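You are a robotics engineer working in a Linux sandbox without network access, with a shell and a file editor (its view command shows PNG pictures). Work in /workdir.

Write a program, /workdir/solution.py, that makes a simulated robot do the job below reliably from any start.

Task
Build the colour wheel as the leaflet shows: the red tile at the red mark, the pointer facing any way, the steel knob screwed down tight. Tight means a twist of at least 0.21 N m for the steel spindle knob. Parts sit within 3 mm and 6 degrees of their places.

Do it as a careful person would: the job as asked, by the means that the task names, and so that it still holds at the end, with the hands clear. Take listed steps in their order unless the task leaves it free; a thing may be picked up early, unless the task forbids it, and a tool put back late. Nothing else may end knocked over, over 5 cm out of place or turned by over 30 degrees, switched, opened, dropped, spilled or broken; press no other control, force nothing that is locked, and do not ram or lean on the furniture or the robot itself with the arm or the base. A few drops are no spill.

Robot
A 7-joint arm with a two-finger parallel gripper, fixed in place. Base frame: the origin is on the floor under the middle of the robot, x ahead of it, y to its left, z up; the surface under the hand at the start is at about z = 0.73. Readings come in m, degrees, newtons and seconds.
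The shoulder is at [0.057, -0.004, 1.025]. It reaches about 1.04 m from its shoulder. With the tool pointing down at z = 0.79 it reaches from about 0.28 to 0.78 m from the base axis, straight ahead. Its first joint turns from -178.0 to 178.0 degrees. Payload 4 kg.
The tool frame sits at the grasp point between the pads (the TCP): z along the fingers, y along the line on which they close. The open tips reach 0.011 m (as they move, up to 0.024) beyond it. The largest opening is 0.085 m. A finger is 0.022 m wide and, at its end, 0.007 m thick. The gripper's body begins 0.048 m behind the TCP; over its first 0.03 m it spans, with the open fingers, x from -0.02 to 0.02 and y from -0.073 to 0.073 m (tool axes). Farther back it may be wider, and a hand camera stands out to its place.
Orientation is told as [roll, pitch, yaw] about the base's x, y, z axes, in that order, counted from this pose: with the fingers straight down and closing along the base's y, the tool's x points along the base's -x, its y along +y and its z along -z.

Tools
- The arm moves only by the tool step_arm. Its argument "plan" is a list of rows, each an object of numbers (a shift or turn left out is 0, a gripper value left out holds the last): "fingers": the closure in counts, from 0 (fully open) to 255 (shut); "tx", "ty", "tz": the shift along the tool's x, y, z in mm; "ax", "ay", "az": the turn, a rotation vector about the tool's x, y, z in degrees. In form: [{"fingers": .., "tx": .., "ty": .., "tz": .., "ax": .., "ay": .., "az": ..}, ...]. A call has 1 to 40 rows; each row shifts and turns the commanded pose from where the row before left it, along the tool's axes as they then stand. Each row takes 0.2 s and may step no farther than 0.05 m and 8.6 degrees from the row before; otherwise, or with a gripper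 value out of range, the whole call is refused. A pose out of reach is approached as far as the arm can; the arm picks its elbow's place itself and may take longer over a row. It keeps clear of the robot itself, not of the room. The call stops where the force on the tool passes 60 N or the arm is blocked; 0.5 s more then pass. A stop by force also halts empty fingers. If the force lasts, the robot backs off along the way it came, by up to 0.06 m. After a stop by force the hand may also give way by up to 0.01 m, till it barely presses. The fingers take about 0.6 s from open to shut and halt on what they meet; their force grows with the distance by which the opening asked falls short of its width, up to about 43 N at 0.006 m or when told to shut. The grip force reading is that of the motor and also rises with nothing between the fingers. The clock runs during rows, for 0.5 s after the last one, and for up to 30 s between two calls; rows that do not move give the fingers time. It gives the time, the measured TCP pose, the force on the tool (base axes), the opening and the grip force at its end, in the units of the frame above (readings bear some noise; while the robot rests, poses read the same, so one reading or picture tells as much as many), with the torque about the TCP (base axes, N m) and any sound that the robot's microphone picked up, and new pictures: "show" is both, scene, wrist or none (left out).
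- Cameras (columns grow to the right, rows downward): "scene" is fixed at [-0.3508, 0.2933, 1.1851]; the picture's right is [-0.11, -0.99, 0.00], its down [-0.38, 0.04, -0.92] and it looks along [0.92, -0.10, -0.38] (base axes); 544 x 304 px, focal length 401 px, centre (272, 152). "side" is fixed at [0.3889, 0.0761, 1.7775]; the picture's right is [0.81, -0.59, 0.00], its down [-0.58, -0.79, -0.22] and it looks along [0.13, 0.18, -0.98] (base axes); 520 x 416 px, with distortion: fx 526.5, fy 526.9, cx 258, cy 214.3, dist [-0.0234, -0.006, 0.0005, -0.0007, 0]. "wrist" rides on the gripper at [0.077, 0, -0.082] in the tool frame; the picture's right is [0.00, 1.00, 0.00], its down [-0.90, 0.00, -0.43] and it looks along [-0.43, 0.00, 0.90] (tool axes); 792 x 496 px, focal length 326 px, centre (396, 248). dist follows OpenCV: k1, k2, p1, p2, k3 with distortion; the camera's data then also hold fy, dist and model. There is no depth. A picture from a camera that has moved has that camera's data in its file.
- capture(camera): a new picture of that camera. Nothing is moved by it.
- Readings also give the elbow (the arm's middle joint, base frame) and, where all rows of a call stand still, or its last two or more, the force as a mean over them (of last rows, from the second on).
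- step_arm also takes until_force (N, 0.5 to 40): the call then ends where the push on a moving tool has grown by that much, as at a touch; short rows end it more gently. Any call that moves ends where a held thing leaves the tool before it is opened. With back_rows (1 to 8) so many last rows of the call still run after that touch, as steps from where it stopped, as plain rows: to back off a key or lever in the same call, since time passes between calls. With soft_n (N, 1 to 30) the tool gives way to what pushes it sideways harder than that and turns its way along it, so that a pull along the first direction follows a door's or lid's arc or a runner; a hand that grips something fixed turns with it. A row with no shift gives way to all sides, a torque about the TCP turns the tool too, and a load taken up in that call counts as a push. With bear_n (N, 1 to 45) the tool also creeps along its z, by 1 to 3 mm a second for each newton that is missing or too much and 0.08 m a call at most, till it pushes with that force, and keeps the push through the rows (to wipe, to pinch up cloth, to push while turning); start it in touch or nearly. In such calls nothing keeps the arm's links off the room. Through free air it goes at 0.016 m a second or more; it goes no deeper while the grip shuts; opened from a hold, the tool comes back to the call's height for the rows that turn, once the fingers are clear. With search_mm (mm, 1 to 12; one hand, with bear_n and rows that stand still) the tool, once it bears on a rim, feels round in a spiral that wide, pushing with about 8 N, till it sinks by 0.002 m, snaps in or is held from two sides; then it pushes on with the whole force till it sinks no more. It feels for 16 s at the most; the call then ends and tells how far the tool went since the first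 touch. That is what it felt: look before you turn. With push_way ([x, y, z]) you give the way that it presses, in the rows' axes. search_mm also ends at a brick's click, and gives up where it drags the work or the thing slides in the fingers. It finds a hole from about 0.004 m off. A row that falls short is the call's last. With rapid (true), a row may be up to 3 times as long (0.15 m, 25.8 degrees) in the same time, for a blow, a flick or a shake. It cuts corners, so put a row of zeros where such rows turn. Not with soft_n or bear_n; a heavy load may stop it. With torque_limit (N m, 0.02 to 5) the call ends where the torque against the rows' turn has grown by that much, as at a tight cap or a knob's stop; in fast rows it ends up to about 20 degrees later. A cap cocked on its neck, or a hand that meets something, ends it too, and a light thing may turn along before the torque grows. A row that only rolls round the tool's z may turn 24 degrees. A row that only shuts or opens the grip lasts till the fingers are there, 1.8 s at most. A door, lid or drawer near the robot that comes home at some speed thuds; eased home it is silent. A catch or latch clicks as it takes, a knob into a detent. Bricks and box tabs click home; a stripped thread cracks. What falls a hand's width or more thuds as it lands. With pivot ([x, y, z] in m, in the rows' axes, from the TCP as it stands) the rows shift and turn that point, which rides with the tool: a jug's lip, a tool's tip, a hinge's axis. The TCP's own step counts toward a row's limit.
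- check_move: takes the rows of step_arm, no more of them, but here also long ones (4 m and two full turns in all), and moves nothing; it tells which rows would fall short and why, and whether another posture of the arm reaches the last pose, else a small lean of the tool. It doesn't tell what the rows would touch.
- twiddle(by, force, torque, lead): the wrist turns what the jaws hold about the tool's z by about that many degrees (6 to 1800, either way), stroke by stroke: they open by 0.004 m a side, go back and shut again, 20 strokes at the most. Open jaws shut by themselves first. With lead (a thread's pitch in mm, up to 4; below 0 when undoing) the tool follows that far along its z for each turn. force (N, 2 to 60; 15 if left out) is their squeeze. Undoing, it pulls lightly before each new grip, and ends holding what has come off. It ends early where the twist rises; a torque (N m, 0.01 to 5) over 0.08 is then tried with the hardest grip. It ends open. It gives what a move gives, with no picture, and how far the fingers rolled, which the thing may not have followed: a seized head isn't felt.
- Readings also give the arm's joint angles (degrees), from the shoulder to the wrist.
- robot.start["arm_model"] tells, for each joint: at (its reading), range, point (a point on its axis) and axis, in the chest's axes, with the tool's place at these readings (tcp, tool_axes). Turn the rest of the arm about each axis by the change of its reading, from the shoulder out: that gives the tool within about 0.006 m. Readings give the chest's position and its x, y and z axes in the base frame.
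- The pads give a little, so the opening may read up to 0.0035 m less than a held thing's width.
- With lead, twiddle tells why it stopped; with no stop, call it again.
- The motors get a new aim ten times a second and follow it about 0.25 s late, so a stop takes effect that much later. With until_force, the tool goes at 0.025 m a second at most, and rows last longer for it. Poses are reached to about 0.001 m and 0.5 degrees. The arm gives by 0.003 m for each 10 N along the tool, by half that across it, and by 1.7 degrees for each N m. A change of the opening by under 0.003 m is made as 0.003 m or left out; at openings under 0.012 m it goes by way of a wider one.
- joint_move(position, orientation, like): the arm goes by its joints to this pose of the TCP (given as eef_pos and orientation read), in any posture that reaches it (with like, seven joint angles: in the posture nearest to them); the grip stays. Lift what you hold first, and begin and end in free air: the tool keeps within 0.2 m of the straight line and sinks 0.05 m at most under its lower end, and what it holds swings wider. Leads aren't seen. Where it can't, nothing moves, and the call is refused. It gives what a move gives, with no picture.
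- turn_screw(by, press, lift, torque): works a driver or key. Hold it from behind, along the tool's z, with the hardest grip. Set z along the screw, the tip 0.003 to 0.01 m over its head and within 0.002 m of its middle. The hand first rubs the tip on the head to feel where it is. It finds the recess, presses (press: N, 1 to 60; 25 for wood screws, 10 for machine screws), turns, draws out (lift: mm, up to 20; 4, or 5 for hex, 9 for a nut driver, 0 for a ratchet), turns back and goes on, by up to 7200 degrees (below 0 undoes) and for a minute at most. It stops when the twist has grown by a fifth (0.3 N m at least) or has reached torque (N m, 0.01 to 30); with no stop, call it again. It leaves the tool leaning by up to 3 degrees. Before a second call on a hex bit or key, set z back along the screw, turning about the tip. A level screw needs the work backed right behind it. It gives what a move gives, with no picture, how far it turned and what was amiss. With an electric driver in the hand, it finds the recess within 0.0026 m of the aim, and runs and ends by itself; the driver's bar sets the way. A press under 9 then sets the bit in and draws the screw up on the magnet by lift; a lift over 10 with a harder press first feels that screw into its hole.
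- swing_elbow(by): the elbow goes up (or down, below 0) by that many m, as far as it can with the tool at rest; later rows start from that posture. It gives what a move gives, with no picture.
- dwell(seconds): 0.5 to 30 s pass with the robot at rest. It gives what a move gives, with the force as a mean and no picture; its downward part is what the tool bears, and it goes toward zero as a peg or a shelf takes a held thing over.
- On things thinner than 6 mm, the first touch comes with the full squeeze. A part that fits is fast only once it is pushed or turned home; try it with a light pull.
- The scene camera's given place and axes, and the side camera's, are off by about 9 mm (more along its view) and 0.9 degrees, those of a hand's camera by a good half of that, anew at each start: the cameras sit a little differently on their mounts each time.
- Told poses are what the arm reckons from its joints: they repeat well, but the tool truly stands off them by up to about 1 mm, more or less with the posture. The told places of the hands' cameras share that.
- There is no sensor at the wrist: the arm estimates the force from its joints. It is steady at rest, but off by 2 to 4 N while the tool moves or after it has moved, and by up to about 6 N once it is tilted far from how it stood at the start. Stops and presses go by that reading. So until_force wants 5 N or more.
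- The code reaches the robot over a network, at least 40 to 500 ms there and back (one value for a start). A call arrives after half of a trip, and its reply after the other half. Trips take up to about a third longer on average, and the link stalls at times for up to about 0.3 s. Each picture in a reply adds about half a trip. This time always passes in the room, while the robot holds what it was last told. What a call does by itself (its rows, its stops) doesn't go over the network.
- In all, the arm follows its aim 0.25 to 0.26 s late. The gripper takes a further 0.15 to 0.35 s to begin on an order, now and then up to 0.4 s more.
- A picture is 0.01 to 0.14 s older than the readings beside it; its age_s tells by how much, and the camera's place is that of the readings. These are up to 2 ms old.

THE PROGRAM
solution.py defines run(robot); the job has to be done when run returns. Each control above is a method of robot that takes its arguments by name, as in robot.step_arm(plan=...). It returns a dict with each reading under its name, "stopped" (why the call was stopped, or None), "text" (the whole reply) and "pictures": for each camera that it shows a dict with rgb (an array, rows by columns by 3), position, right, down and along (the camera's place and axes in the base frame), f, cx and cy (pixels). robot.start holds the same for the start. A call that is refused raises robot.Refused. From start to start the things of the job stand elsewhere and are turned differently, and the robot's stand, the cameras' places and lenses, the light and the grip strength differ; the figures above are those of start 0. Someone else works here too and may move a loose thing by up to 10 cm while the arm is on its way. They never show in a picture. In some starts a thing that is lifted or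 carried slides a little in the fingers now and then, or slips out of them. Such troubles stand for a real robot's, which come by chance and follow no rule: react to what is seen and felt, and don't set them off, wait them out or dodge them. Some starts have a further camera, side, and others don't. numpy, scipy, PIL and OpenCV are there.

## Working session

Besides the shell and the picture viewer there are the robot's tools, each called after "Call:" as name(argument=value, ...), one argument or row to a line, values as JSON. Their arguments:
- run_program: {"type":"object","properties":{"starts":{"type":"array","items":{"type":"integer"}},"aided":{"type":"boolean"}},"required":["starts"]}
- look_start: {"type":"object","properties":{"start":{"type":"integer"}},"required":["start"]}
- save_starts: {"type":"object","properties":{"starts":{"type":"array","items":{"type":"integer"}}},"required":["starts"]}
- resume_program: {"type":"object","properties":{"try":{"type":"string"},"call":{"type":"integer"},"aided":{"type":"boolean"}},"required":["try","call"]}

Start 0 reads:
t: 0.0
eef_pos: [0.5571, -0.0155, 0.9802]
orientation: [0.0, 0.0, 0.0]
ft_force: [0.0, 0.0, 0.0]
wrist_torque: [0.0, 0.0, 0.0]
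width: 0.0853
finger_force: 0.0
joint angles: [-34.7, 42.6, -63.2, 79.6, 37.8, 80.4, 151.8]
elbow: [0.286, -0.167, 1.3381]
chest position: [0.0, -0.0, 1.0248]
chest axes: [[1.0, 0.0, 0.0], [0.0, 1.0, 0.0], [0.0, 0.0, 1.0]]
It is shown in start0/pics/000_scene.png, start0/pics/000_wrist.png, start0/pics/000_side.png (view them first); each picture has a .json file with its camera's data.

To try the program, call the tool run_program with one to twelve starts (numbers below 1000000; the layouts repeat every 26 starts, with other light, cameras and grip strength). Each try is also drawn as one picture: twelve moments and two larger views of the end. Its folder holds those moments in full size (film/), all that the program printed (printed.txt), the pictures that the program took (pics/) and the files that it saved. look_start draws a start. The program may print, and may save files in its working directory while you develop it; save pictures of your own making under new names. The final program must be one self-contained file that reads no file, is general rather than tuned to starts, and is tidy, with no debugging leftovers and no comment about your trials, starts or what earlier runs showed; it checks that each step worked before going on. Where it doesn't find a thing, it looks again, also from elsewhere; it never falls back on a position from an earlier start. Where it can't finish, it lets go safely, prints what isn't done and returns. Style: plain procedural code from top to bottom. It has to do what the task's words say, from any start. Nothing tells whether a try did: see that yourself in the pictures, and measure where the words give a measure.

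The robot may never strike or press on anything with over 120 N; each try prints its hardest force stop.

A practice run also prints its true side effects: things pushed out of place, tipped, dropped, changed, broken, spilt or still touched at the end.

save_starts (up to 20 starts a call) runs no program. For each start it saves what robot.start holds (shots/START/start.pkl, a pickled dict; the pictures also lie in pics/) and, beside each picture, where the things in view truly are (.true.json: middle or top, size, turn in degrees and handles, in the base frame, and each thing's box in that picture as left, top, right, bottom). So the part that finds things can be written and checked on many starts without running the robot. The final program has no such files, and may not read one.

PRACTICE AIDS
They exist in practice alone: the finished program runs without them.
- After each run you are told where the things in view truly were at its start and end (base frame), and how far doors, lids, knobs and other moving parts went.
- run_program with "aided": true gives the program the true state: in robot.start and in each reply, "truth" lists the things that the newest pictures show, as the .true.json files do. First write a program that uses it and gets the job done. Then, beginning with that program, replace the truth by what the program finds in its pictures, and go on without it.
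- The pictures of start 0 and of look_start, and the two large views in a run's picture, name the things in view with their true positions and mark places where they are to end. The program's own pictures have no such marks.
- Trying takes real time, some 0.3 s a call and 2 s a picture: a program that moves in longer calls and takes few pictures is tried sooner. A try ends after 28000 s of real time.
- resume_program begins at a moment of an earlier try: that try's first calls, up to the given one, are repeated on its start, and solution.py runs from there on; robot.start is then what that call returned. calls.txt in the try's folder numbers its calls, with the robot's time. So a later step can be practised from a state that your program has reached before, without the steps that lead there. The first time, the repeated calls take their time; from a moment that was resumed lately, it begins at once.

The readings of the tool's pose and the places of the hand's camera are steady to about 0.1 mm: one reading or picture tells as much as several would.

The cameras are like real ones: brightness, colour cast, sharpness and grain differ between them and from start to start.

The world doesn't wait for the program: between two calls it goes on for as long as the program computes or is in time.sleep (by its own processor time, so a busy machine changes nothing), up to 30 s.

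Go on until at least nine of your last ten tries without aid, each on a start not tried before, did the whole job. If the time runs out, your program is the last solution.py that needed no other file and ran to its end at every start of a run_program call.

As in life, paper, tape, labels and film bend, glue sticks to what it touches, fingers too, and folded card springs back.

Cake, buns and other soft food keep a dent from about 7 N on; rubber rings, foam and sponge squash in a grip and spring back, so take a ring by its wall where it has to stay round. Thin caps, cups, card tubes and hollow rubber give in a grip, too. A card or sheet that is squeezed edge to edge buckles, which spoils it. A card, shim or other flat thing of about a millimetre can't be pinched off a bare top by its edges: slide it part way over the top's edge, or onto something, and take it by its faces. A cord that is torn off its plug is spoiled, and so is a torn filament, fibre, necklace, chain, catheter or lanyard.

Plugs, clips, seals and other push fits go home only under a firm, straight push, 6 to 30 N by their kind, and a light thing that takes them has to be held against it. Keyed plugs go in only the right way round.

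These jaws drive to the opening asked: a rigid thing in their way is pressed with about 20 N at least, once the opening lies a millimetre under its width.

```bash
cd /workdir; ls -laR . | head -50; cat start0/pics/*.json; nproc; free -g; python3 -V
```

```text
.:
total 16
drwxr-xr-x  4 agent agent 4096 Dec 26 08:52 .
drwxr-xr-x 22 root  root  4096 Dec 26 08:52 ..
drwxr-xr-x  2 agent agent 4096 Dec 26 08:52 pics
drwxr-xr-x  3 agent agent 4096 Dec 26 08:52 start0

./pics:
total 8
drwxr-xr-x 2 agent agent 4096 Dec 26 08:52 .
drwxr-xr-x 4 agent agent 4096 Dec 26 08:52 ..

./start0:
total 12
drwxr-xr-x 3 agent agent 4096 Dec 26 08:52 .
drwxr-xr-x 4 agent agent 4096 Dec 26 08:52 ..
drwxr-xr-x 2 agent agent 4096 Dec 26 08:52 pics

./start0/pics:
total 1128
drwxr-xr-x 2 agent agent   4096 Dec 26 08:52 .
drwxr-xr-x 3 agent agent   4096 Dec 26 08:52 ..
-rw-r--r-- 1 agent agent    200 Jan  1  1970 000_scene.json
-rw-r--r-- 1 agent agent 273917 Jan  1  1970 000_scene.png
-rw-r--r-- 1 agent agent    273 Jan  1  1970 000_side.json
-rw-r--r-- 1 agent agent 332981 Jan  1  1970 000_side.png
-rw-r--r-- 1 agent agent    195 Jan  1  1970 000_wrist.json
-rw-r--r-- 1 agent agent 521437 Jan  1  1970 000_wrist.png
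{"position": [-0.3508, 0.2933, 1.1851], "right": [-0.1051, -0.9945, 0.0], "down": [-0.3821, 0.0404, -0.9232], "along": [0.9181, -0.0971, -0.3842], "f": 400.7, "cx": 272.0, "cy": 152.0, "age_s": 0.089}{"position": [0.3889, 0.0761, 1.7775], "right": [0.806, -0.592, 0.0], "down": [-0.5774, -0.7861, -0.2204], "along": [0.1305, 0.1776, -0.9754], "f": 526.5, "cx": 258.0, "cy": 214.3, "fy": 526.9, "dist": [-0.0234, -0.006, 0.0005, -0.0007, 0], "model": "radial", "age_s": 0.1}{"position": [0.4804, -0.016, 1.0613], "right": [0.0009, 1.0, 0.0011], "down": [0.9027, -0.0013, 0.4302], "along": [0.4302, 0.0006, -0.9027], "f": 325.9, "cx": 396.0, "cy": 248.0, "age_s": 0.096}2
               total        used        free      shared  buff/cache   available
Mem:               3           0           3           0           0           3
Swap:              0           0           0
Python 3.13.15
```

View /workdir/start0/pics/000_scene.png

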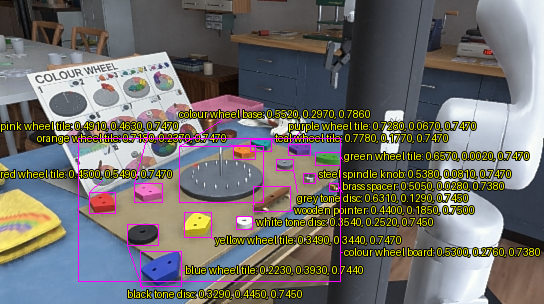

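View /workdir/start0/pics/000_wrist.png

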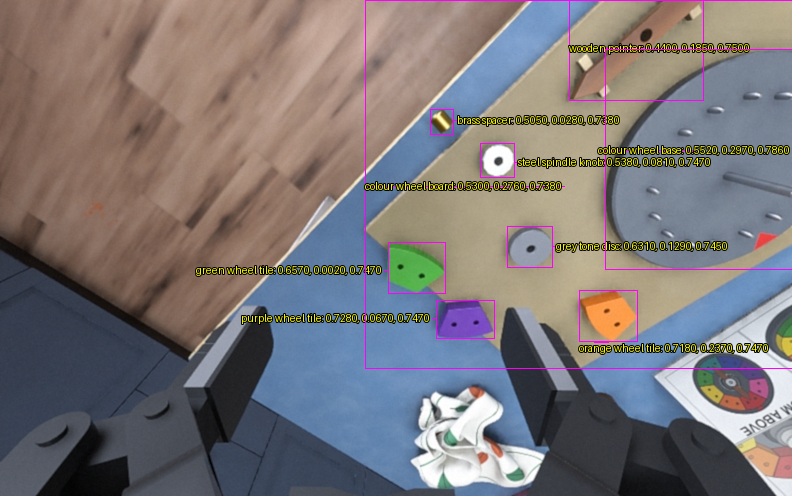

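View /workdir/start0/pics/000_side.png

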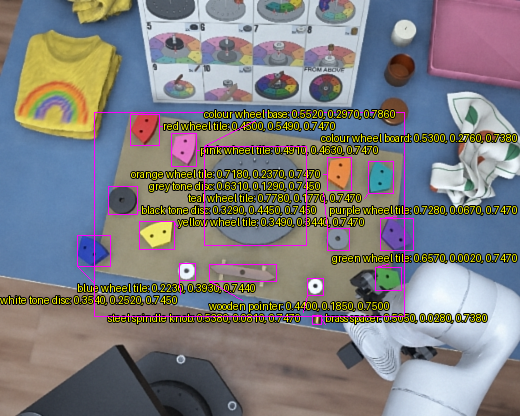

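Call:
save_starts(
  starts=[0,1,2,3,4,5,6,7,8,9,10,11,12,13,14,15,16,17,18,19],
)

```text
shots/0: start.pkl, pics/000_scene.true.json, pics/000_wrist.true.json, pics/000_side.true.json
shots/1: start.pkl, pics/000_scene.true.json, pics/000_wrist.true.json, pics/000_side.true.json
shots/2: start.pkl, pics/000_scene.true.json, pics/000_wrist.true.json, pics/000_side.true.json
shots/3: start.pkl, pics/000_scene.true.json, pics/000_wrist.true.json, pics/000_side.true.json
shots/4: start.pkl, pics/000_scene.true.json, pics/000_wrist.true.json, pics/000_side.true.json
shots/5: start.pkl, pics/000_scene.true.json, pics/000_wrist.true.json, pics/000_side.true.json
shots/6: start.pkl, pics/000_scene.true.json, pics/000_wrist.true.json, pics/000_side.true.json
shots/7: start.pkl, pics/000_scene.true.json, pics/000_wrist.true.json, pics/000_side.true.json
shots/8: start.pkl, pics/000_scene.true.json, pics/000_wrist.true.json, pics/000_side.true.json
shots/9: start.pkl, pics/000_scene.true.json, pics/000_wrist.true.json, pics/000_side.true.json
shots/10: start.pkl, pics/000_scene.true.json, pics/000_wrist.true.json, pics/000_side.true.json
shots/11: start.pkl, pics/000_scene.true.json, pics/000_wrist.true.json, pics/000_side.true.json
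shots/12: start.pkl, pics/000_scene.true.json, pics/000_wrist.true.json, pics/000_side.true.json
shots/13: start.pkl, pics/000_scene.true.json, pics/000_wrist.true.json, pics/000_side.true.json
shots/14: start.pkl, pics/000_scene.true.json, pics/000_wrist.true.json, pics/000_side.true.json
shots/15: start.pkl, pics/000_scene.true.json, pics/000_wrist.true.json, pics/000_side.true.json
shots/16: start.pkl, pics/000_scene.true.json, pics/000_wrist.true.json, pics/000_side.true.json
shots/17: start.pkl, pics/000_scene.true.json, pics/000_wrist.true.json, pics/000_side.true.json
shots/18: start.pkl, pics/000_scene.true.json, pics/000_wrist.true.json, pics/000_side.true.json
shots/19: start.pkl, pics/000_scene.true.json, pics/000_wrist.true.json, pics/000_side.true.json
```

Call:
save_starts(
  starts=[20,21,22,23,24,25,26,27,28,29,30,31,32,33,34,35,36,37,38,39],
)

```text
shots/20: start.pkl, pics/000_scene.true.json, pics/000_wrist.true.json, pics/000_side.true.json
shots/21: start.pkl, pics/000_scene.true.json, pics/000_wrist.true.json, pics/000_side.true.json
shots/22: start.pkl, pics/000_scene.true.json, pics/000_wrist.true.json, pics/000_side.true.json
shots/23: start.pkl, pics/000_scene.true.json, pics/000_wrist.true.json, pics/000_side.true.json
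shots/24: start.pkl, pics/000_scene.true.json, pics/000_wrist.true.json, pics/000_side.true.json
shots/25: start.pkl, pics/000_scene.true.json, pics/000_wrist.true.json, pics/000_side.true.json
shots/26: start.pkl, pics/000_scene.true.json, pics/000_wrist.true.json, pics/000_side.true.json
shots/27: start.pkl, pics/000_scene.true.json, pics/000_wrist.true.json, pics/000_side.true.json
shots/28: start.pkl, pics/000_scene.true.json, pics/000_wrist.true.json, pics/000_side.true.json
shots/29: start.pkl, pics/000_scene.true.json, pics/000_wrist.true.json, pics/000_side.true.json
shots/30: start.pkl, pics/000_scene.true.json, pics/000_wrist.true.json, pics/000_side.true.json
shots/31: start.pkl, pics/000_scene.true.json, pics/000_wrist.true.json, pics/000_side.true.json
shots/32: start.pkl, pics/000_scene.true.json, pics/000_wrist.true.json, pics/000_side.true.json
shots/33: start.pkl, pics/000_scene.true.json, pics/000_wrist.true.json, pics/000_side.true.json
shots/34: start.pkl, pics/000_scene.true.json, pics/000_wrist.true.json, pics/000_side.true.json
shots/35: start.pkl, pics/000_scene.true.json, pics/000_wrist.true.json, pics/000_side.true.json
shots/36: start.pkl, pics/000_scene.true.json, pics/000_wrist.true.json, pics/000_side.true.json
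shots/37: start.pkl, pics/000_scene.true.json, pics/000_wrist.true.json, pics/000_side.true.json
shots/38: start.pkl, pics/000_scene.true.json, pics/000_wrist.true.json, pics/000_side.true.json
shots/39: start.pkl, pics/000_scene.true.json, pics/000_wrist.true.json, pics/000_side.true.json
```

```bash
cd /workdir; ls shots/0 shots/0/pics; cat shots/0/pics/000_side.true.json; echo; python3 -c "
import pickle
s=pickle.load(open('shots/0/start.pkl','rb'))
for k,v in s.items():
    if k=='pictures':
        for c,p in v.items(): print(c,{a:(b if a!='rgb' else b.shape) for a,b in p.items()})
    else: print(k,v)
"; pip list 2>/dev/null
```

```text
shots/0:
pics
start.pkl

shots/0/pics:
000_scene.json
000_scene.png
000_scene.true.json
000_side.json
000_side.png
000_side.true.json
000_wrist.json
000_wrist.png
000_wrist.true.json
{"time_s": 0.0, "things": [{"name": "red wheel tile", "centre": [0.45, 0.549, 0.747], "size": [0.068, 0.044, 0.016], "yaw": -149.0, "tilt": 0, "foot_top_z": [0.739, 0.755], "box": [130, 114, 159, 145]}, {"name": "orange wheel tile", "centre": [0.718, 0.237, 0.747], "size": [0.068, 0.044, 0.016], "yaw": -138.0, "tilt": 0, "foot_top_z": [0.739, 0.755], "box": [327, 157, 351, 190]}, {"name": "yellow wheel tile", "centre": [0.349, 0.344, 0.747], "size": [0.068, 0.044, 0.016], "yaw": -16.0, "tilt": 0, "foot_top_z": [0.739, 0.755], "box": [139, 221, 174, 249]}, {"name": "green wheel tile", "centre": [0.657, 0.002, 0.747], "size": [0.068, 0.044, 0.016], "yaw": 64.0, "tilt": 0, "foot_top_z": [0.739, 0.755], "box": [375, 267, 401, 290]}, {"name": "teal wheel tile", "centre": [0.778, 0.177, 0.747], "size": [0.068, 0.044, 0.016], "yaw": 42.0, "tilt": 0, "foot_top_z": [0.739, 0.755], "box": [368, 161, 393, 193]}, {"name": "blue wheel tile", "centre": [0.223, 0.393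, 0.744], "size": [0.068, 0.044, 0.016], "yaw": -70.0, "tilt": 15, "foot_top_z": [0.726, 0.763], "box": [77, 235, 110, 266]}, {"name": "purple wheel tile", "centre": [0.728, 0.067, 0.747], "size": [0.068, 0.044, 0.016], "yaw": -83.0, "tilt": 0, "foot_top_z": [0.739, 0.755], "box": [380, 218, 413, 250]}, {"name": "pink wheel tile", "centre": [0.491, 0.463, 0.747], "size": [0.068, 0.044, 0.016], "yaw": -138.0, "tilt": 0, "foot_top_z": [0.739, 0.755], "box": [171, 133, 196, 166]}, {"name": "black tone disc", "centre": [0.329, 0.445, 0.745], "size": [0.054, 0.054, 0.012], "yaw": 133.0, "tilt": 0, "foot_top_z": [0.739, 0.751], "box": [108, 186, 137, 214]}, {"name": "grey tone disc", "centre": [0.631, 0.129, 0.745], "size": [0.042, 0.042, 0.012], "yaw": -44.0, "tilt": 0, "foot_top_z": [0.739, 0.751], "box": [327, 228, 349, 250]}, {"name": "white tone disc", "centre": [0.354, 0.252, 0.745], "size": [0.031, 0.031, 0.012], "yaw": 134.0, "tilt": 0, "foot_top_z": [0.739, 0.751], "box": [179, 263, 195, 280]}, {"name": "brass spacer", "centre": [0.505, 0.028, 0.738], "size": [0.016, 0.016, 0.016], "yaw": -45.0, "tilt": 90, "foot_top_z": [0.728, 0.748], "box": [312, 315, 321, 324]}, {"name": "wooden pointer", "centre": [0.44, 0.185, 0.75], "size": [0.132, 0.019, 0.009], "yaw": -45.0, "tilt": 0, "foot_top_z": [0.746, 0.755], "box": [209, 264, 276, 281]}, {"name": "steel spindle knob", "centre": [0.538, 0.081, 0.747], "size": [0.029, 0.029, 0.016], "yaw": -48.0, "tilt": 0, "foot_top_z": [0.739, 0.755], "box": [307, 278, 323, 295]}, {"name": "colour wheel board", "centre": [0.53, 0.276, 0.738], "size": [0.58, 0.34, 0.016], "yaw": -45.0, "tilt": 0, "foot_top_z": [0.73, 0.746], "box": [94, 112, 404, 316]}, {"name": "colour wheel base", "centre": [0.552, 0.297, 0.786], "size": [0.204, 0.204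, 0.094], "yaw": -45.0, "tilt": 0, "foot_top_z": [0.739, 0.833], "box": [204, 146, 306, 245]}]}
stopped None
text t: 0.0
eef_pos: [0.5571, -0.0155, 0.9802]
orientation: [0.0, 0.0, 0.0]
ft_force: [0.0, 0.0, 0.0]
wrist_torque: [0.0, 0.0, 0.0]
width: 0.0853
finger_force: 0.0
joint angles: [-34.7, 42.6, -63.2, 79.6, 37.8, 80.4, 151.8]
elbow: [0.286, -0.167, 1.3381]
chest position: [0.0, -0.0, 1.0248]
chest axes: [[1.0, 0.0, 0.0], [0.0, 1.0, 0.0], [0.0, 0.0, 1.0]]
t 0.0
eef_pos [0.5571, -0.0155, 0.9802]
orientation [0.0, 0.0, 0.0]
ft_force [0.0, 0.0, 0.0]
wrist_torque [0.0, 0.0, 0.0]
width 0.0853
finger_force 0.0
joint angles [-34.7, 42.6, -63.2, 79.6, 37.8, 80.4, 151.8]
elbow [0.286, -0.167, 1.3381]
chest position [0.0, -0.0, 1.0248]
chest axes [[1.0, 0.0, 0.0], [0.0, 1.0, 0.0], [0.0, 0.0, 1.0]]
scene {'position': array([-0.3508,  0.2933,  1.1851]), 'right': array([-0.1051, -0.9945,  0.    ]), 'down': array([-0.3821,  0.0404, -0.9232]), 'along': array([ 0.9181, -0.0971, -0.3842]), 'f': 400.7, 'cx': 272.0, 'cy': 152.0, 'age_s': 0.089, 'rgb': (304, 544, 3)}
wrist {'position': array([ 0.4804, -0.016 ,  1.0613]), 'right': array([9.0e-04, 1.0e+00, 1.1e-03]), 'down': array([ 0.9027, -0.0013,  0.4302]), 'along': array([ 4.302e-01,  6.000e-04, -9.027e-01]), 'f': 325.9, 'cx': 396.0, 'cy': 248.0, 'age_s': 0.096, 'rgb': (496, 792, 3)}
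side {'position': array([0.3889, 0.0761, 1.7775]), 'right': array([ 0.806, -0.592,  0.   ]), 'down': array([-0.5774, -0.7861, -0.2204]), 'along': array([ 0.1305,  0.1776, -0.9754]), 'f': 526.5, 'cx': 258.0, 'cy': 214.3, 'fy': 526.9, 'dist': array([-0.0234, -0.006 ,  0.0005, -0.0007,  0.    ]), 'model': 'radial', 'age_s': 0.1, 'rgb': (416, 520, 3)}
arm_model {'at': [-34.75, 42.6, -63.23, 79.58, 37.76, 80.38, 151.78], 'range': [[-175.0, 175.0], [-126.0, 126.0], [-175.0, 175.0], [2.0, 145.0], [-175.0, 175.0], [-117.0, 117.0], [-175.0, 175.0]], 'point': [[0.06, 0.0, -0.1284], [0.0569, -0.0044, 0.0], [0.1703, -0.0908, 0.1549], [0.2855, -0.1672, 0.3136], [0.4648, -0.0654, 0.2827], [0.5568, -0.0159, 0.265], [0.5567, -0.0156, 0.0976]], 'axis': [[0.0, 0.0, 1.0], [0.57, 0.8217, 0.0], [-0.5562, 0.3858, -0.7361], [-0.2833, 0.7447, 0.6043], [-0.869, -0.4659, 0.1667], [-0.4724, 0.8814, 0.0006], [-0.0001, -0.0008, 1.0]], 'slides': [False, False, False, False, False, False, False], 'tcp': [0.5567, -0.0155, -0.0445], 'tool_axes': [[-1.0, 0.0004, -0.0001], [0.0004, 1.0, 0.0008], [0.0001, 0.0008, -1.0]]}
```

```bash
cd /workdir; cat > mont.py <<'E'
import sys
from PIL import Image, ImageDraw
def mont(files,out,cols,scale=1,labels=None):
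    ims=[Image.open(f).convert('RGB') for f in files]
    w=int(max(i.width for i in ims)*scale);h=int(max(i.height for i in ims)*scale)
    rows=(len(ims)+cols-1)//cols
    M=Image.new('RGB',(w*cols,h*rows))
    for k,i in enumerate(ims):
        i=i.resize((int(i.width*scale),int(i.height*scale)),Image.LANCZOS)
        ImageDraw.Draw(i).text((3,3),labels[k] if labels else files[k][-30:],fill=(255,0,255))
        M.paste(i,((k%cols)*w,(k//cols)*h))
    M.save(out)
if __name__=='__main__':
    mont(sys.argv[4:],sys.argv[1],int(sys.argv[2]),float(sys.argv[3]))
E
mkdir -p v; python3 mont.py v/a.png 3 1 $(for i in 0 1 2 3 4 5 6 7 8 9 10 11; do echo shots/$i/pics/000_scene.png; done); python3 mont.py v/b.png 3 1 $(for i in 0 1 2 3 4 5 6 7 8; do echo shots/$i/pics/000_side.png; done); python3 mont.py v/c.png 1 3 shots/0/pics/000_scene.png
python3 - <<'E'
import pickle,json,glob
for i in range(40):
    s=pickle.load(open(f'/workdir/shots/{i}/start.pkl','rb'))
    th={}
    for f in glob.glob(f'/workdir/shots/{i}/pics/*.true.json'):
        for t in json.load(open(f))['things']: th[t['name']]=t
    b=th['colour wheel board'];c=th['colour wheel base']
    print(i,list(s['pictures']),s['eef_pos'],s['orientation'],s['pictures']['scene']['position'],len(th),b['centre'],b['yaw'],b['size'],c['centre'],c['size'],c['yaw'])
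E
```

```text
0 ['scene', 'wrist', 'side'] [0.5571, -0.0155, 0.9802] [0.0, 0.0, 0.0] [-0.3508  0.2933  1.1851] 16 [0.53, 0.276, 0.738] -45.0 [0.58, 0.34, 0.016] [0.552, 0.297, 0.786] [0.204, 0.204, 0.094] -45.0
1 ['scene', 'wrist', 'side'] [0.4563, 0.033, 1.0732] [0.0, 0.0, 0.0] [ 0.4519 -0.652   1.1352] 16 [0.566, 0.241, 0.738] -45.0 [0.58, 0.34, 0.016] [0.587, 0.262, 0.786] [0.204, 0.204, 0.094] -45.0
2 ['scene', 'wrist', 'side'] [0.5427, -0.0314, 0.9934] [0.0, -0.1, 0.0] [-0.2704  0.5814  1.0526] 16 [0.53, 0.276, 0.738] -45.0 [0.58, 0.34, 0.016] [0.551, 0.297, 0.786] [0.204, 0.204, 0.094] -45.0Traceback (most recent call last):
  File "<stdin>", line 7, in <module>
KeyError: 'colour wheel board'
```

View /workdir/v/a.png

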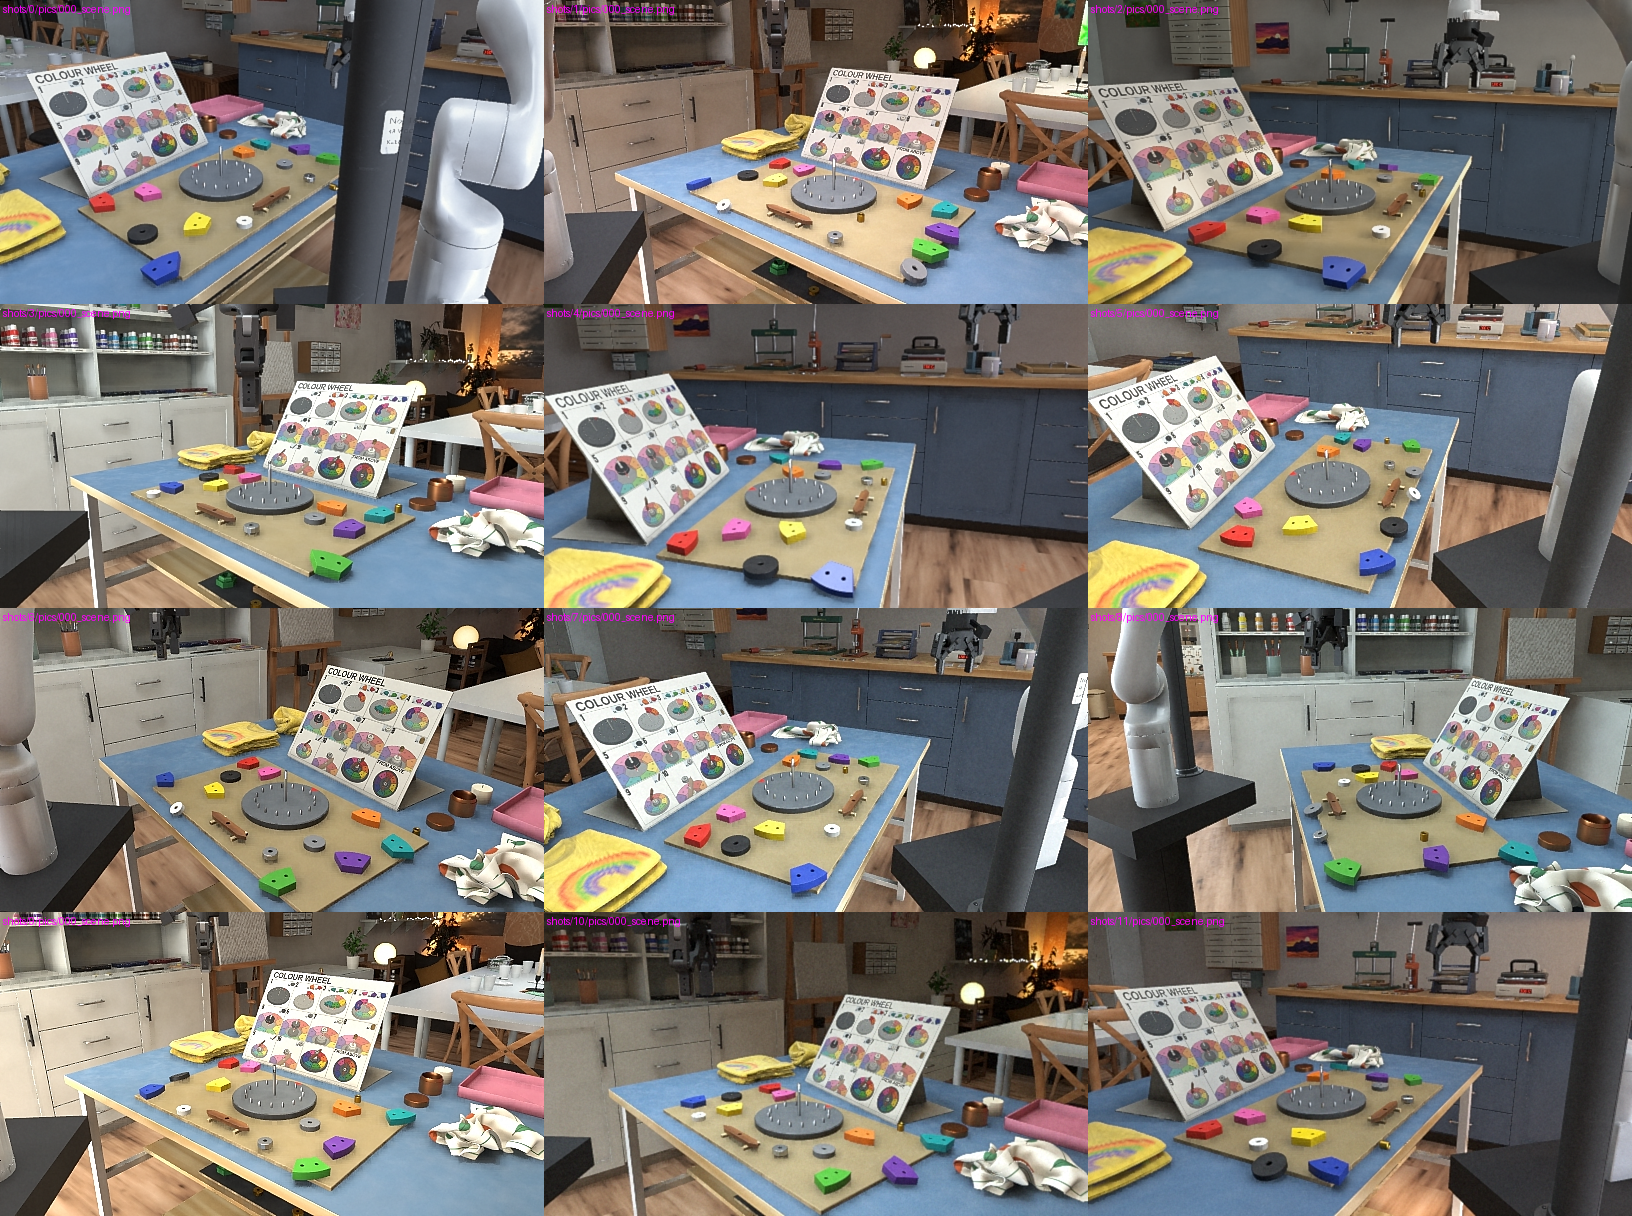

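View /workdir/v/b.png

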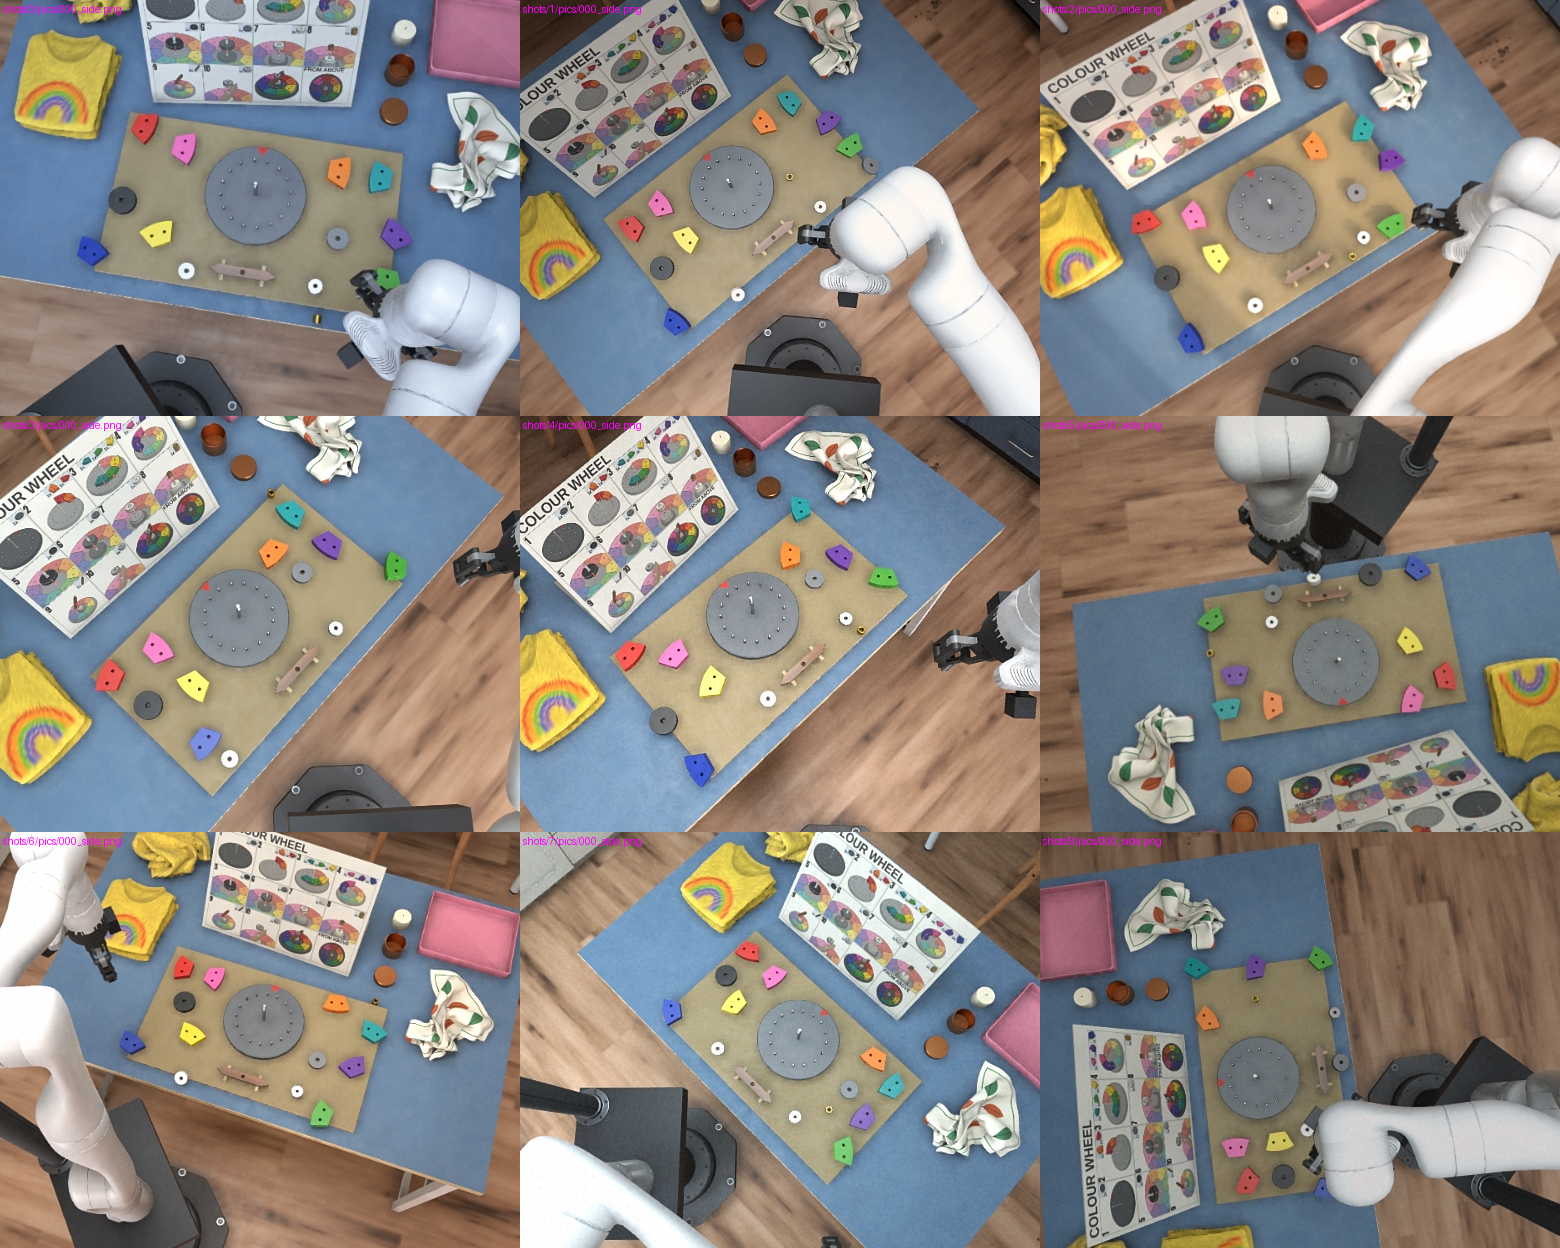

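View /workdir/v/c.png

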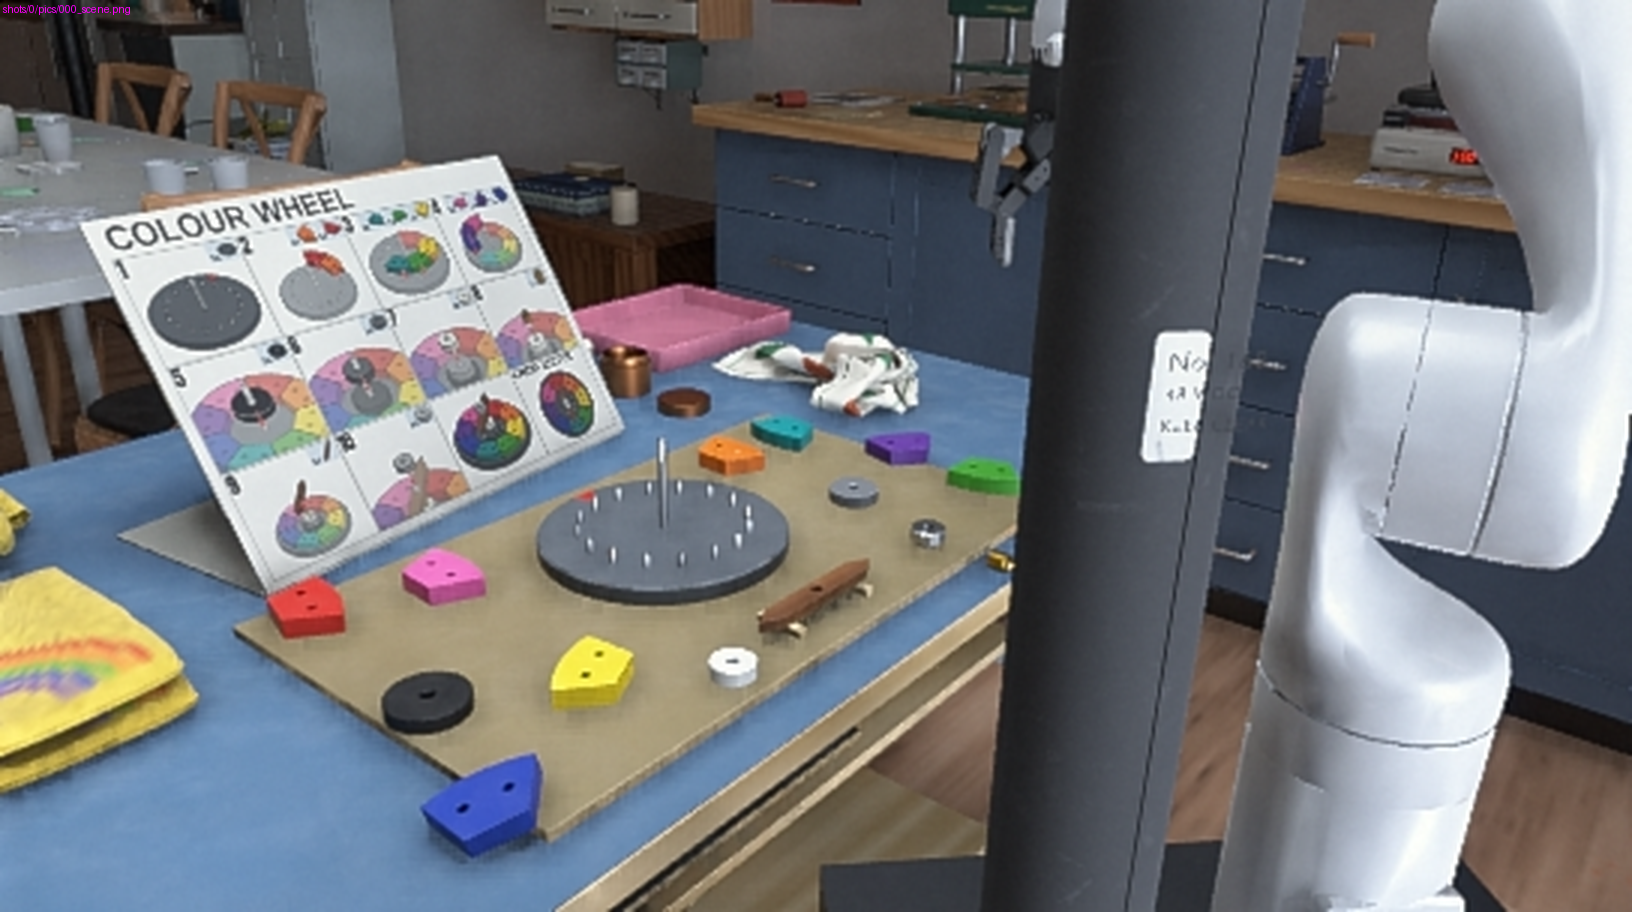

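```bash
cd /workdir; cat > tr.py <<'E'
import pickle,json,glob
import numpy as np
def truth(i):
    th={}
    for f in glob.glob(f'/workdir/shots/{i}/pics/*.true.json'):
        for t in json.load(open(f))['things']: th[t['name']]=t
    return th
def start(i): return pickle.load(open(f'/workdir/shots/{i}/start.pkl','rb'))
E
python3 - <<'E'
from tr import *
for i in range(40):
    s=start(i);th=truth(i)
    b=th.get('colour wheel board',{});c=th.get('colour wheel base',{})
    print(i,len(s['pictures']),s['eef_pos'],s['orientation'],s['pictures']['scene']['position'],s['chest position'],len(th),b.get('centre'),b.get('yaw'),c.get('centre'),c.get('size'),c.get('yaw'))
for i in range(40):
    th=truth(i)
    print(i,[(n,t['tilt'],t['foot_top_z']) for n,t in th.items() if t['tilt']>0 or t['foot_top_z'][0]<0.737 and 'board' not in n])
import collections
d=collections.defaultdict(set)
for i in range(40):
    for n,t in truth(i).items(): d[n].add(tuple(t['size']))
for k,v in d.items(): print(k,v)
E
```

```text
0 3 [0.5571, -0.0155, 0.9802] [0.0, 0.0, 0.0] [-0.3508  0.2933  1.1851] [0.0, -0.0, 1.0248] 16 [0.53, 0.276, 0.738] -45.0 [0.552, 0.297, 0.786] [0.204, 0.204, 0.094] -45.0
1 3 [0.4563, 0.033, 1.0732] [0.0, 0.0, 0.0] [ 0.4519 -0.652   1.1352] [-0.0, -0.0, 1.0248] 16 [0.566, 0.241, 0.738] -45.0 [0.587, 0.262, 0.786] [0.204, 0.204, 0.094] -45.0
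2 3 [0.5427, -0.0314, 0.9934] [0.0, -0.1, 0.0] [-0.2704  0.5814  1.0526] [0.0001, 0.0001, 1.0248] 16 [0.53, 0.276, 0.738] -45.0 [0.551, 0.297, 0.786] [0.204, 0.204, 0.094] -45.0
3 3 [0.5339, -0.1015, 1.0043] [0.0, 0.0, 0.0] [ 0.5651 -0.6312  1.0428] [0.0003, 0.0002, 1.0248] 14 None None None None None
4 3 [0.4537, -0.0773, 1.0826] [0.0, -0.1, 0.1] [-0.1429  0.6369  1.0945] [0.0002, -0.0001, 1.025] 14 None None None None None
5 3 [0.4178, 0.1099, 1.0738] [0.1, -0.1, 0.0] [-0.2876  0.5707  1.2047] [0.0, -0.0001, 1.0249] 16 [0.46, 0.276, 0.738] -45.0 [0.481, 0.297, 0.786] [0.204, 0.204, 0.094] -45.0
6 3 [0.2203, 0.3915, 1.0681] [0.0, 0.0, 0.1] [ 0.5761 -0.6008  1.2175] [0.0002, 0.0, 1.0248] 15 None None None None None
7 3 [0.4743, -0.1352, 1.0174] [0.0, 0.0, 0.1] [-0.3603  0.5679  1.1608] [-0.0001, -0.0, 1.0249] 14 None None None None None
8 3 [0.3593, 0.2869, 1.0577] [0.0, 0.0, 0.1] [ 0.944  -0.5536  1.1243] [-0.0002, 0.0, 1.0246] 16 [0.53, 0.276, 0.738] -45.0 [0.551, 0.297, 0.786] [0.204, 0.204, 0.094] -45.0
9 3 [0.4372, 0.3228, 1.0576] [0.1, 0.1, -0.1] [ 0.5045 -0.6657  1.1698] [-0.0001, 0.0001, 1.0247] 16 [0.566, 0.241, 0.738] -45.0 [0.587, 0.262, 0.786] [0.204, 0.204, 0.094] -45.0
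10 3 [0.4528, 0.083, 1.0556] [0.0, 0.0, 0.0] [ 0.6748 -0.5666  1.0925] [0.0, -0.0, 1.0248] 16 [0.566, 0.311, 0.738] -45.0 [0.587, 0.333, 0.786] [0.204, 0.204, 0.094] -45.0
11 3 [0.4559, 0.0576, 1.0461] [0.0, 0.0, 0.0] [-0.3967  0.556   1.0586] [0.0001, 0.0001, 1.0246] 16 [0.459, 0.347, 0.738] -45.0 [0.481, 0.368, 0.786] [0.204, 0.204, 0.094] -45.0
12 3 [0.4121, 0.1668, 1.0859] [0.1, 0.0, 0.0] [ 0.8993 -0.3436  1.2487] [-0.0001, 0.0, 1.0248] 16 [0.566, 0.382, 0.738] -45.0 [0.587, 0.403, 0.786] [0.204, 0.204, 0.094] -45.0
13 3 [0.442, -0.1594, 1.0865] [-0.1, 0.1, 0.2] [-0.3034  0.6483  1.0752] [-0.0001, 0.0, 1.0248] 14 None None None None None
14 3 [0.3484, 0.3709, 1.0083] [0.1, 0.0, 0.0] [ 0.4122 -0.6292  1.2661] [0.0001, -0.0001, 1.0247] 15 None None None None None
15 3 [0.5356, 0.0925, 0.9785] [0.1, 0.1, 0.0] [ 1.0028 -0.477   1.1293] [-0.0001, 0.0, 1.0247] 16 [0.53, 0.276, 0.738] -45.0 [0.551, 0.297, 0.786] [0.204, 0.204, 0.094] -45.0
16 3 [0.4868, -0.2411, 1.0238] [0.0, 0.0, 0.1] [ 0.7901 -0.6589  1.2743] [-0.0001, -0.0, 1.0248] 14 None None None None None
17 3 [0.2745, 0.3694, 1.0833] [0.0, -0.1, 0.0] [ 0.679  -0.5001  1.0641] [0.0, 0.0002, 1.0247] 16 [0.495, 0.382, 0.738] -45.0 [0.516, 0.403, 0.786] [0.204, 0.204, 0.094] -45.0
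18 3 [0.4623, 0.3102, 1.0187] [0.1, -0.1, 0.0] [ 0.929  -0.5762  1.0562] [0.0, 0.0, 1.0249] 16 [0.53, 0.205, 0.738] -45.0 [0.552, 0.226, 0.786] [0.204, 0.204, 0.094] -45.0
19 3 [0.2009, 0.3863, 1.0038] [0.0, 0.0, 0.0] [-0.2614  0.4124  1.0779] [-0.0001, 0.0, 1.0247] 14 None None None None None
20 3 [0.2177, 0.405, 1.0871] [0.1, 0.0, 0.0] [ 0.8303 -0.4902  1.2323] [-0.0001, -0.0001, 1.0249] 14 None None None None None
21 3 [0.4668, 0.201, 1.0091] [0.0, 0.0, 0.1] [ 0.6304 -0.5612  1.2547] [-0.0001, -0.0001, 1.0248] 16 [0.53, 0.276, 0.738] -45.0 [0.551, 0.297, 0.786] [0.204, 0.204, 0.094] -45.0
22 3 [0.46, -0.0062, 1.0606] [0.1, -0.1, 0.0] [ 0.8367 -0.4201  1.169 ] [-0.0, 0.0, 1.025] 14 None None None None None
23 3 [0.512, -0.1825, 0.9938] [0.0, 0.0, 0.1] [-0.2049  0.6997  1.0926] [0.0001, -0.0002, 1.0249] 14 None None None None None
24 3 [0.5289, -0.1237, 1.0218] [0.0, 0.0, 0.0] [ 0.7712 -0.5796  1.1996] [-0.0, -0.0002, 1.025] 14 None None None None None
25 3 [0.1733, 0.4089, 1.0507] [0.0, 0.0, 0.1] [ 0.6183 -0.544   1.1822] [-0.0002, -0.0, 1.0249] 14 None None None None None
26 3 [0.2559, 0.3821, 0.995] [0.0, 0.0, 0.0] [ 0.9151 -0.4834  1.1755] [-0.0, 0.0001, 1.0248] 16 [0.53, 0.276, 0.738] -45.0 [0.552, 0.297, 0.786] [0.204, 0.204, 0.094] -45.0
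27 3 [0.5397, -0.0632, 1.0163] [0.0, 0.0, 0.1] [ 0.6706 -0.653   1.0549] [-0.0002, -0.0001, 1.0247] 16 [0.566, 0.241, 0.738] -45.0 [0.587, 0.262, 0.786] [0.204, 0.204, 0.094] -45.0
28 3 [0.5197, 0.1579, 0.9828] [0.0, 0.0, 0.1] [-0.3192  0.3258  1.1692] [0.0001, 0.0, 1.0247] 16 [0.53, 0.276, 0.738] -45.0 [0.551, 0.297, 0.786] [0.204, 0.204, 0.094] -45.0
29 3 [0.501, -0.1352, 1.0097] [-0.1, -0.1, 0.1] [-0.0706  0.7709  1.2338] [0.0, -0.0002, 1.025] 14 None None None None None
30 3 [0.52, -0.1573, 1.0171] [0.0, 0.1, 0.0] [-0.1596  0.4828  1.2549] [0.0002, 0.0, 1.0247] 14 None None None None None
31 3 [0.5184, -0.1629, 1.0058] [0.0, 0.0, 0.1] [ 0.8752 -0.4641  1.1934] [0.0001, -0.0, 1.0249] 14 None None None None None
32 3 [0.3604, 0.2867, 1.0726] [0.0, -0.1, 0.0] [ 0.3916 -0.6155  1.2117] [0.0, -0.0001, 1.0248] 16 [0.495, 0.241, 0.738] -45.0 [0.516, 0.262, 0.786] [0.204, 0.204, 0.094] -45.0
33 3 [0.4501, 0.0939, 1.0884] [0.0, 0.0, 0.0] [ 0.717  -0.8053  1.2699] [0.0001, -0.0001, 1.0248] 16 [0.424, 0.311, 0.738] -45.0 [0.445, 0.333, 0.786] [0.204, 0.204, 0.094] -45.0
34 3 [0.3398, 0.3031, 1.0185] [0.0, 0.0, 0.0] [ 0.7076 -0.6183  1.2571] [-0.0, -0.0001, 1.0249] 16 [0.53, 0.276, 0.738] -45.0 [0.552, 0.297, 0.786] [0.204, 0.204, 0.094] -45.0
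35 3 [0.535, 0.0934, 0.9801] [0.0, 0.1, 0.1] [-0.2884  0.5088  1.1694] [-0.0, -0.0, 1.0247] 16 [0.566, 0.241, 0.738] -45.0 [0.587, 0.262, 0.786] [0.204, 0.204, 0.094] -45.0
36 3 [0.3426, 0.3065, 1.0702] [0.0, 0.0, 0.0] [-0.1851  0.6255  1.145 ] [0.0002, -0.0001, 1.0248] 16 [0.566, 0.311, 0.738] -45.0 [0.587, 0.333, 0.786] [0.204, 0.204, 0.094] -45.0
37 3 [0.279, 0.3657, 0.9812] [0.0, 0.0, 0.0] [ 0.8875 -0.3339  1.2724] [-0.0, -0.0001, 1.0249] 16 [0.459, 0.347, 0.738] -45.0 [0.481, 0.368, 0.786] [0.204, 0.204, 0.094] -45.0
38 3 [0.3281, 0.3224, 1.0859] [0.1, 0.0, 0.0] [ 0.5876 -0.5048  1.0661] [-0.0002, 0.0001, 1.0248] 16 [0.566, 0.382, 0.738] -45.0 [0.587, 0.403, 0.786] [0.204, 0.204, 0.094] -45.0
39 3 [0.2469, 0.3379, 0.9917] [0.0, 0.0, 0.0] [ 0.4535 -0.6188  1.096 ] [-0.0001, 0.0001, 1.0247] 16 [0.46, 0.276, 0.738] -45.0 [0.481, 0.297, 0.786] [0.204, 0.204, 0.094] -45.0
0 [('blue wheel tile', 15, [0.726, 0.763]), ('brass spacer', 90, [0.728, 0.748])]
1 [('blue wheel tile', 15, [0.729, 0.759]), ('grey tone disc', 23, [0.728, 0.759]), ('white tone disc', 28, [0.727, 0.757])]
2 [('blue wheel tile', 20, [0.73, 0.76]), ('purple wheel tile', 15, [0.729, 0.763])]
3 [('green wheel tile', 14, [0.727, 0.762])]
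4 [('blue wheel tile', 24, [0.728, 0.766])]
5 [('white tone disc', 34, [0.727, 0.759])]
6 [('white tone disc', 31, [0.727, 0.759]), ('brass spacer', 0, [0.73, 0.746])]
7 []
8 [('teal wheel tile', 13, [0.729, 0.762]), ('grey tone disc', 20, [0.729, 0.757]), ('steel spindle knob', 14, [0.727, 0.752])]
9 [('black tone disc', 18, [0.728, 0.76])]
10 [('purple wheel tile', 11, [0.73, 0.76])]
11 [('teal wheel tile', 19, [0.729, 0.762]), ('black tone disc', 15, [0.729, 0.757]), ('brass spacer', 90, [0.727, 0.749])]
12 [('blue wheel tile', 15, [0.728, 0.763]), ('black tone disc', 16, [0.728, 0.759]), ('white tone disc', 27, [0.727, 0.757])]
13 [('brass spacer', 90, [0.726, 0.749])]
14 [('brass spacer', 90, [0.726, 0.749]), ('folded yellow t-shirt', 0, [0.728, 0.752])]
15 [('teal wheel tile', 13, [0.728, 0.761]), ('white tone disc', 28, [0.727, 0.758])]
16 [('black tone disc', 17, [0.727, 0.76]), ('brass spacer', 90, [0.728, 0.748])]
17 [('white tone disc', 26, [0.727, 0.757])]
18 [('green wheel tile', 16, [0.727, 0.764]), ('blue wheel tile', 21, [0.73, 0.761]), ('white tone disc', 30, [0.727, 0.758]), ('brass spacer', 0, [0.73, 0.746])]
19 [('red wheel tile', 14, [0.727, 0.762]), ('white tone disc', 23, [0.727, 0.755]), ('brass spacer', 90, [0.728, 0.748])]
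20 [('green wheel tile', 23, [0.729, 0.763])]
21 []
22 [('white tone disc', 37, [0.729, 0.758])]
23 [('green wheel tile', 12, [0.73, 0.76]), ('teal wheel tile', 14, [0.729, 0.764]), ('brass spacer', 90, [0.726, 0.749]), ('steel spindle knob', 44, [0.722, 0.762])]
24 [('brass spacer', 0, [0.73, 0.746])]
25 [('grey tone disc', 20, [0.727, 0.758]), ('brass spacer', 0, [0.73, 0.746])]
26 [('blue wheel tile', 15, [0.726, 0.763]), ('brass spacer', 90, [0.728, 0.748])]
27 [('blue wheel tile', 15, [0.729, 0.759]), ('grey tone disc', 23, [0.728, 0.759]), ('white tone disc', 28, [0.727, 0.757])]
28 [('blue wheel tile', 20, [0.73, 0.76]), ('purple wheel tile', 15, [0.729, 0.763])]
29 [('green wheel tile', 14, [0.727, 0.762])]
30 [('blue wheel tile', 24, [0.728, 0.766])]
31 [('white tone disc', 34, [0.727, 0.759])]
32 [('white tone disc', 31, [0.727, 0.759]), ('brass spacer', 0, [0.73, 0.746])]
33 []
34 [('teal wheel tile', 13, [0.729, 0.762]), ('grey tone disc', 20, [0.729, 0.757]), ('steel spindle knob', 14, [0.727, 0.752])]
35 [('black tone disc', 18, [0.728, 0.76])]
36 [('purple wheel tile', 11, [0.73, 0.76])]
37 [('teal wheel tile', 19, [0.729, 0.762]), ('black tone disc', 15, [0.729, 0.757]), ('brass spacer', 90, [0.727, 0.749])]
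38 [('blue wheel tile', 15, [0.728, 0.763]), ('black tone disc', 16, [0.728, 0.759]), ('white tone disc', 27, [0.727, 0.757])]
39 [('brass spacer', 90, [0.726, 0.749])]
red wheel tile {(0.068, 0.044, 0.016)}
orange wheel tile {(0.068, 0.044, 0.016)}
yellow wheel tile {(0.068, 0.044, 0.016)}
green wheel tile {(0.068, 0.044, 0.016)}
teal wheel tile {(0.068, 0.044, 0.016)}
blue wheel tile {(0.068, 0.044, 0.016)}
purple wheel tile {(0.068, 0.044, 0.016)}
pink wheel tile {(0.068, 0.044, 0.016)}
black tone disc {(0.054, 0.054, 0.012)}
grey tone disc {(0.042, 0.042, 0.012)}
white tone disc {(0.031, 0.031, 0.012)}
brass spacer {(0.016, 0.016, 0.016)}
wooden pointer {(0.132, 0.019, 0.009)}
steel spindle knob {(0.029, 0.029, 0.016)}
colour wheel board {(0.58, 0.34, 0.016)}
colour wheel base {(0.204, 0.204, 0.094)}
folded yellow t-shirt {(0.189, 0.229, 0.021)}
```

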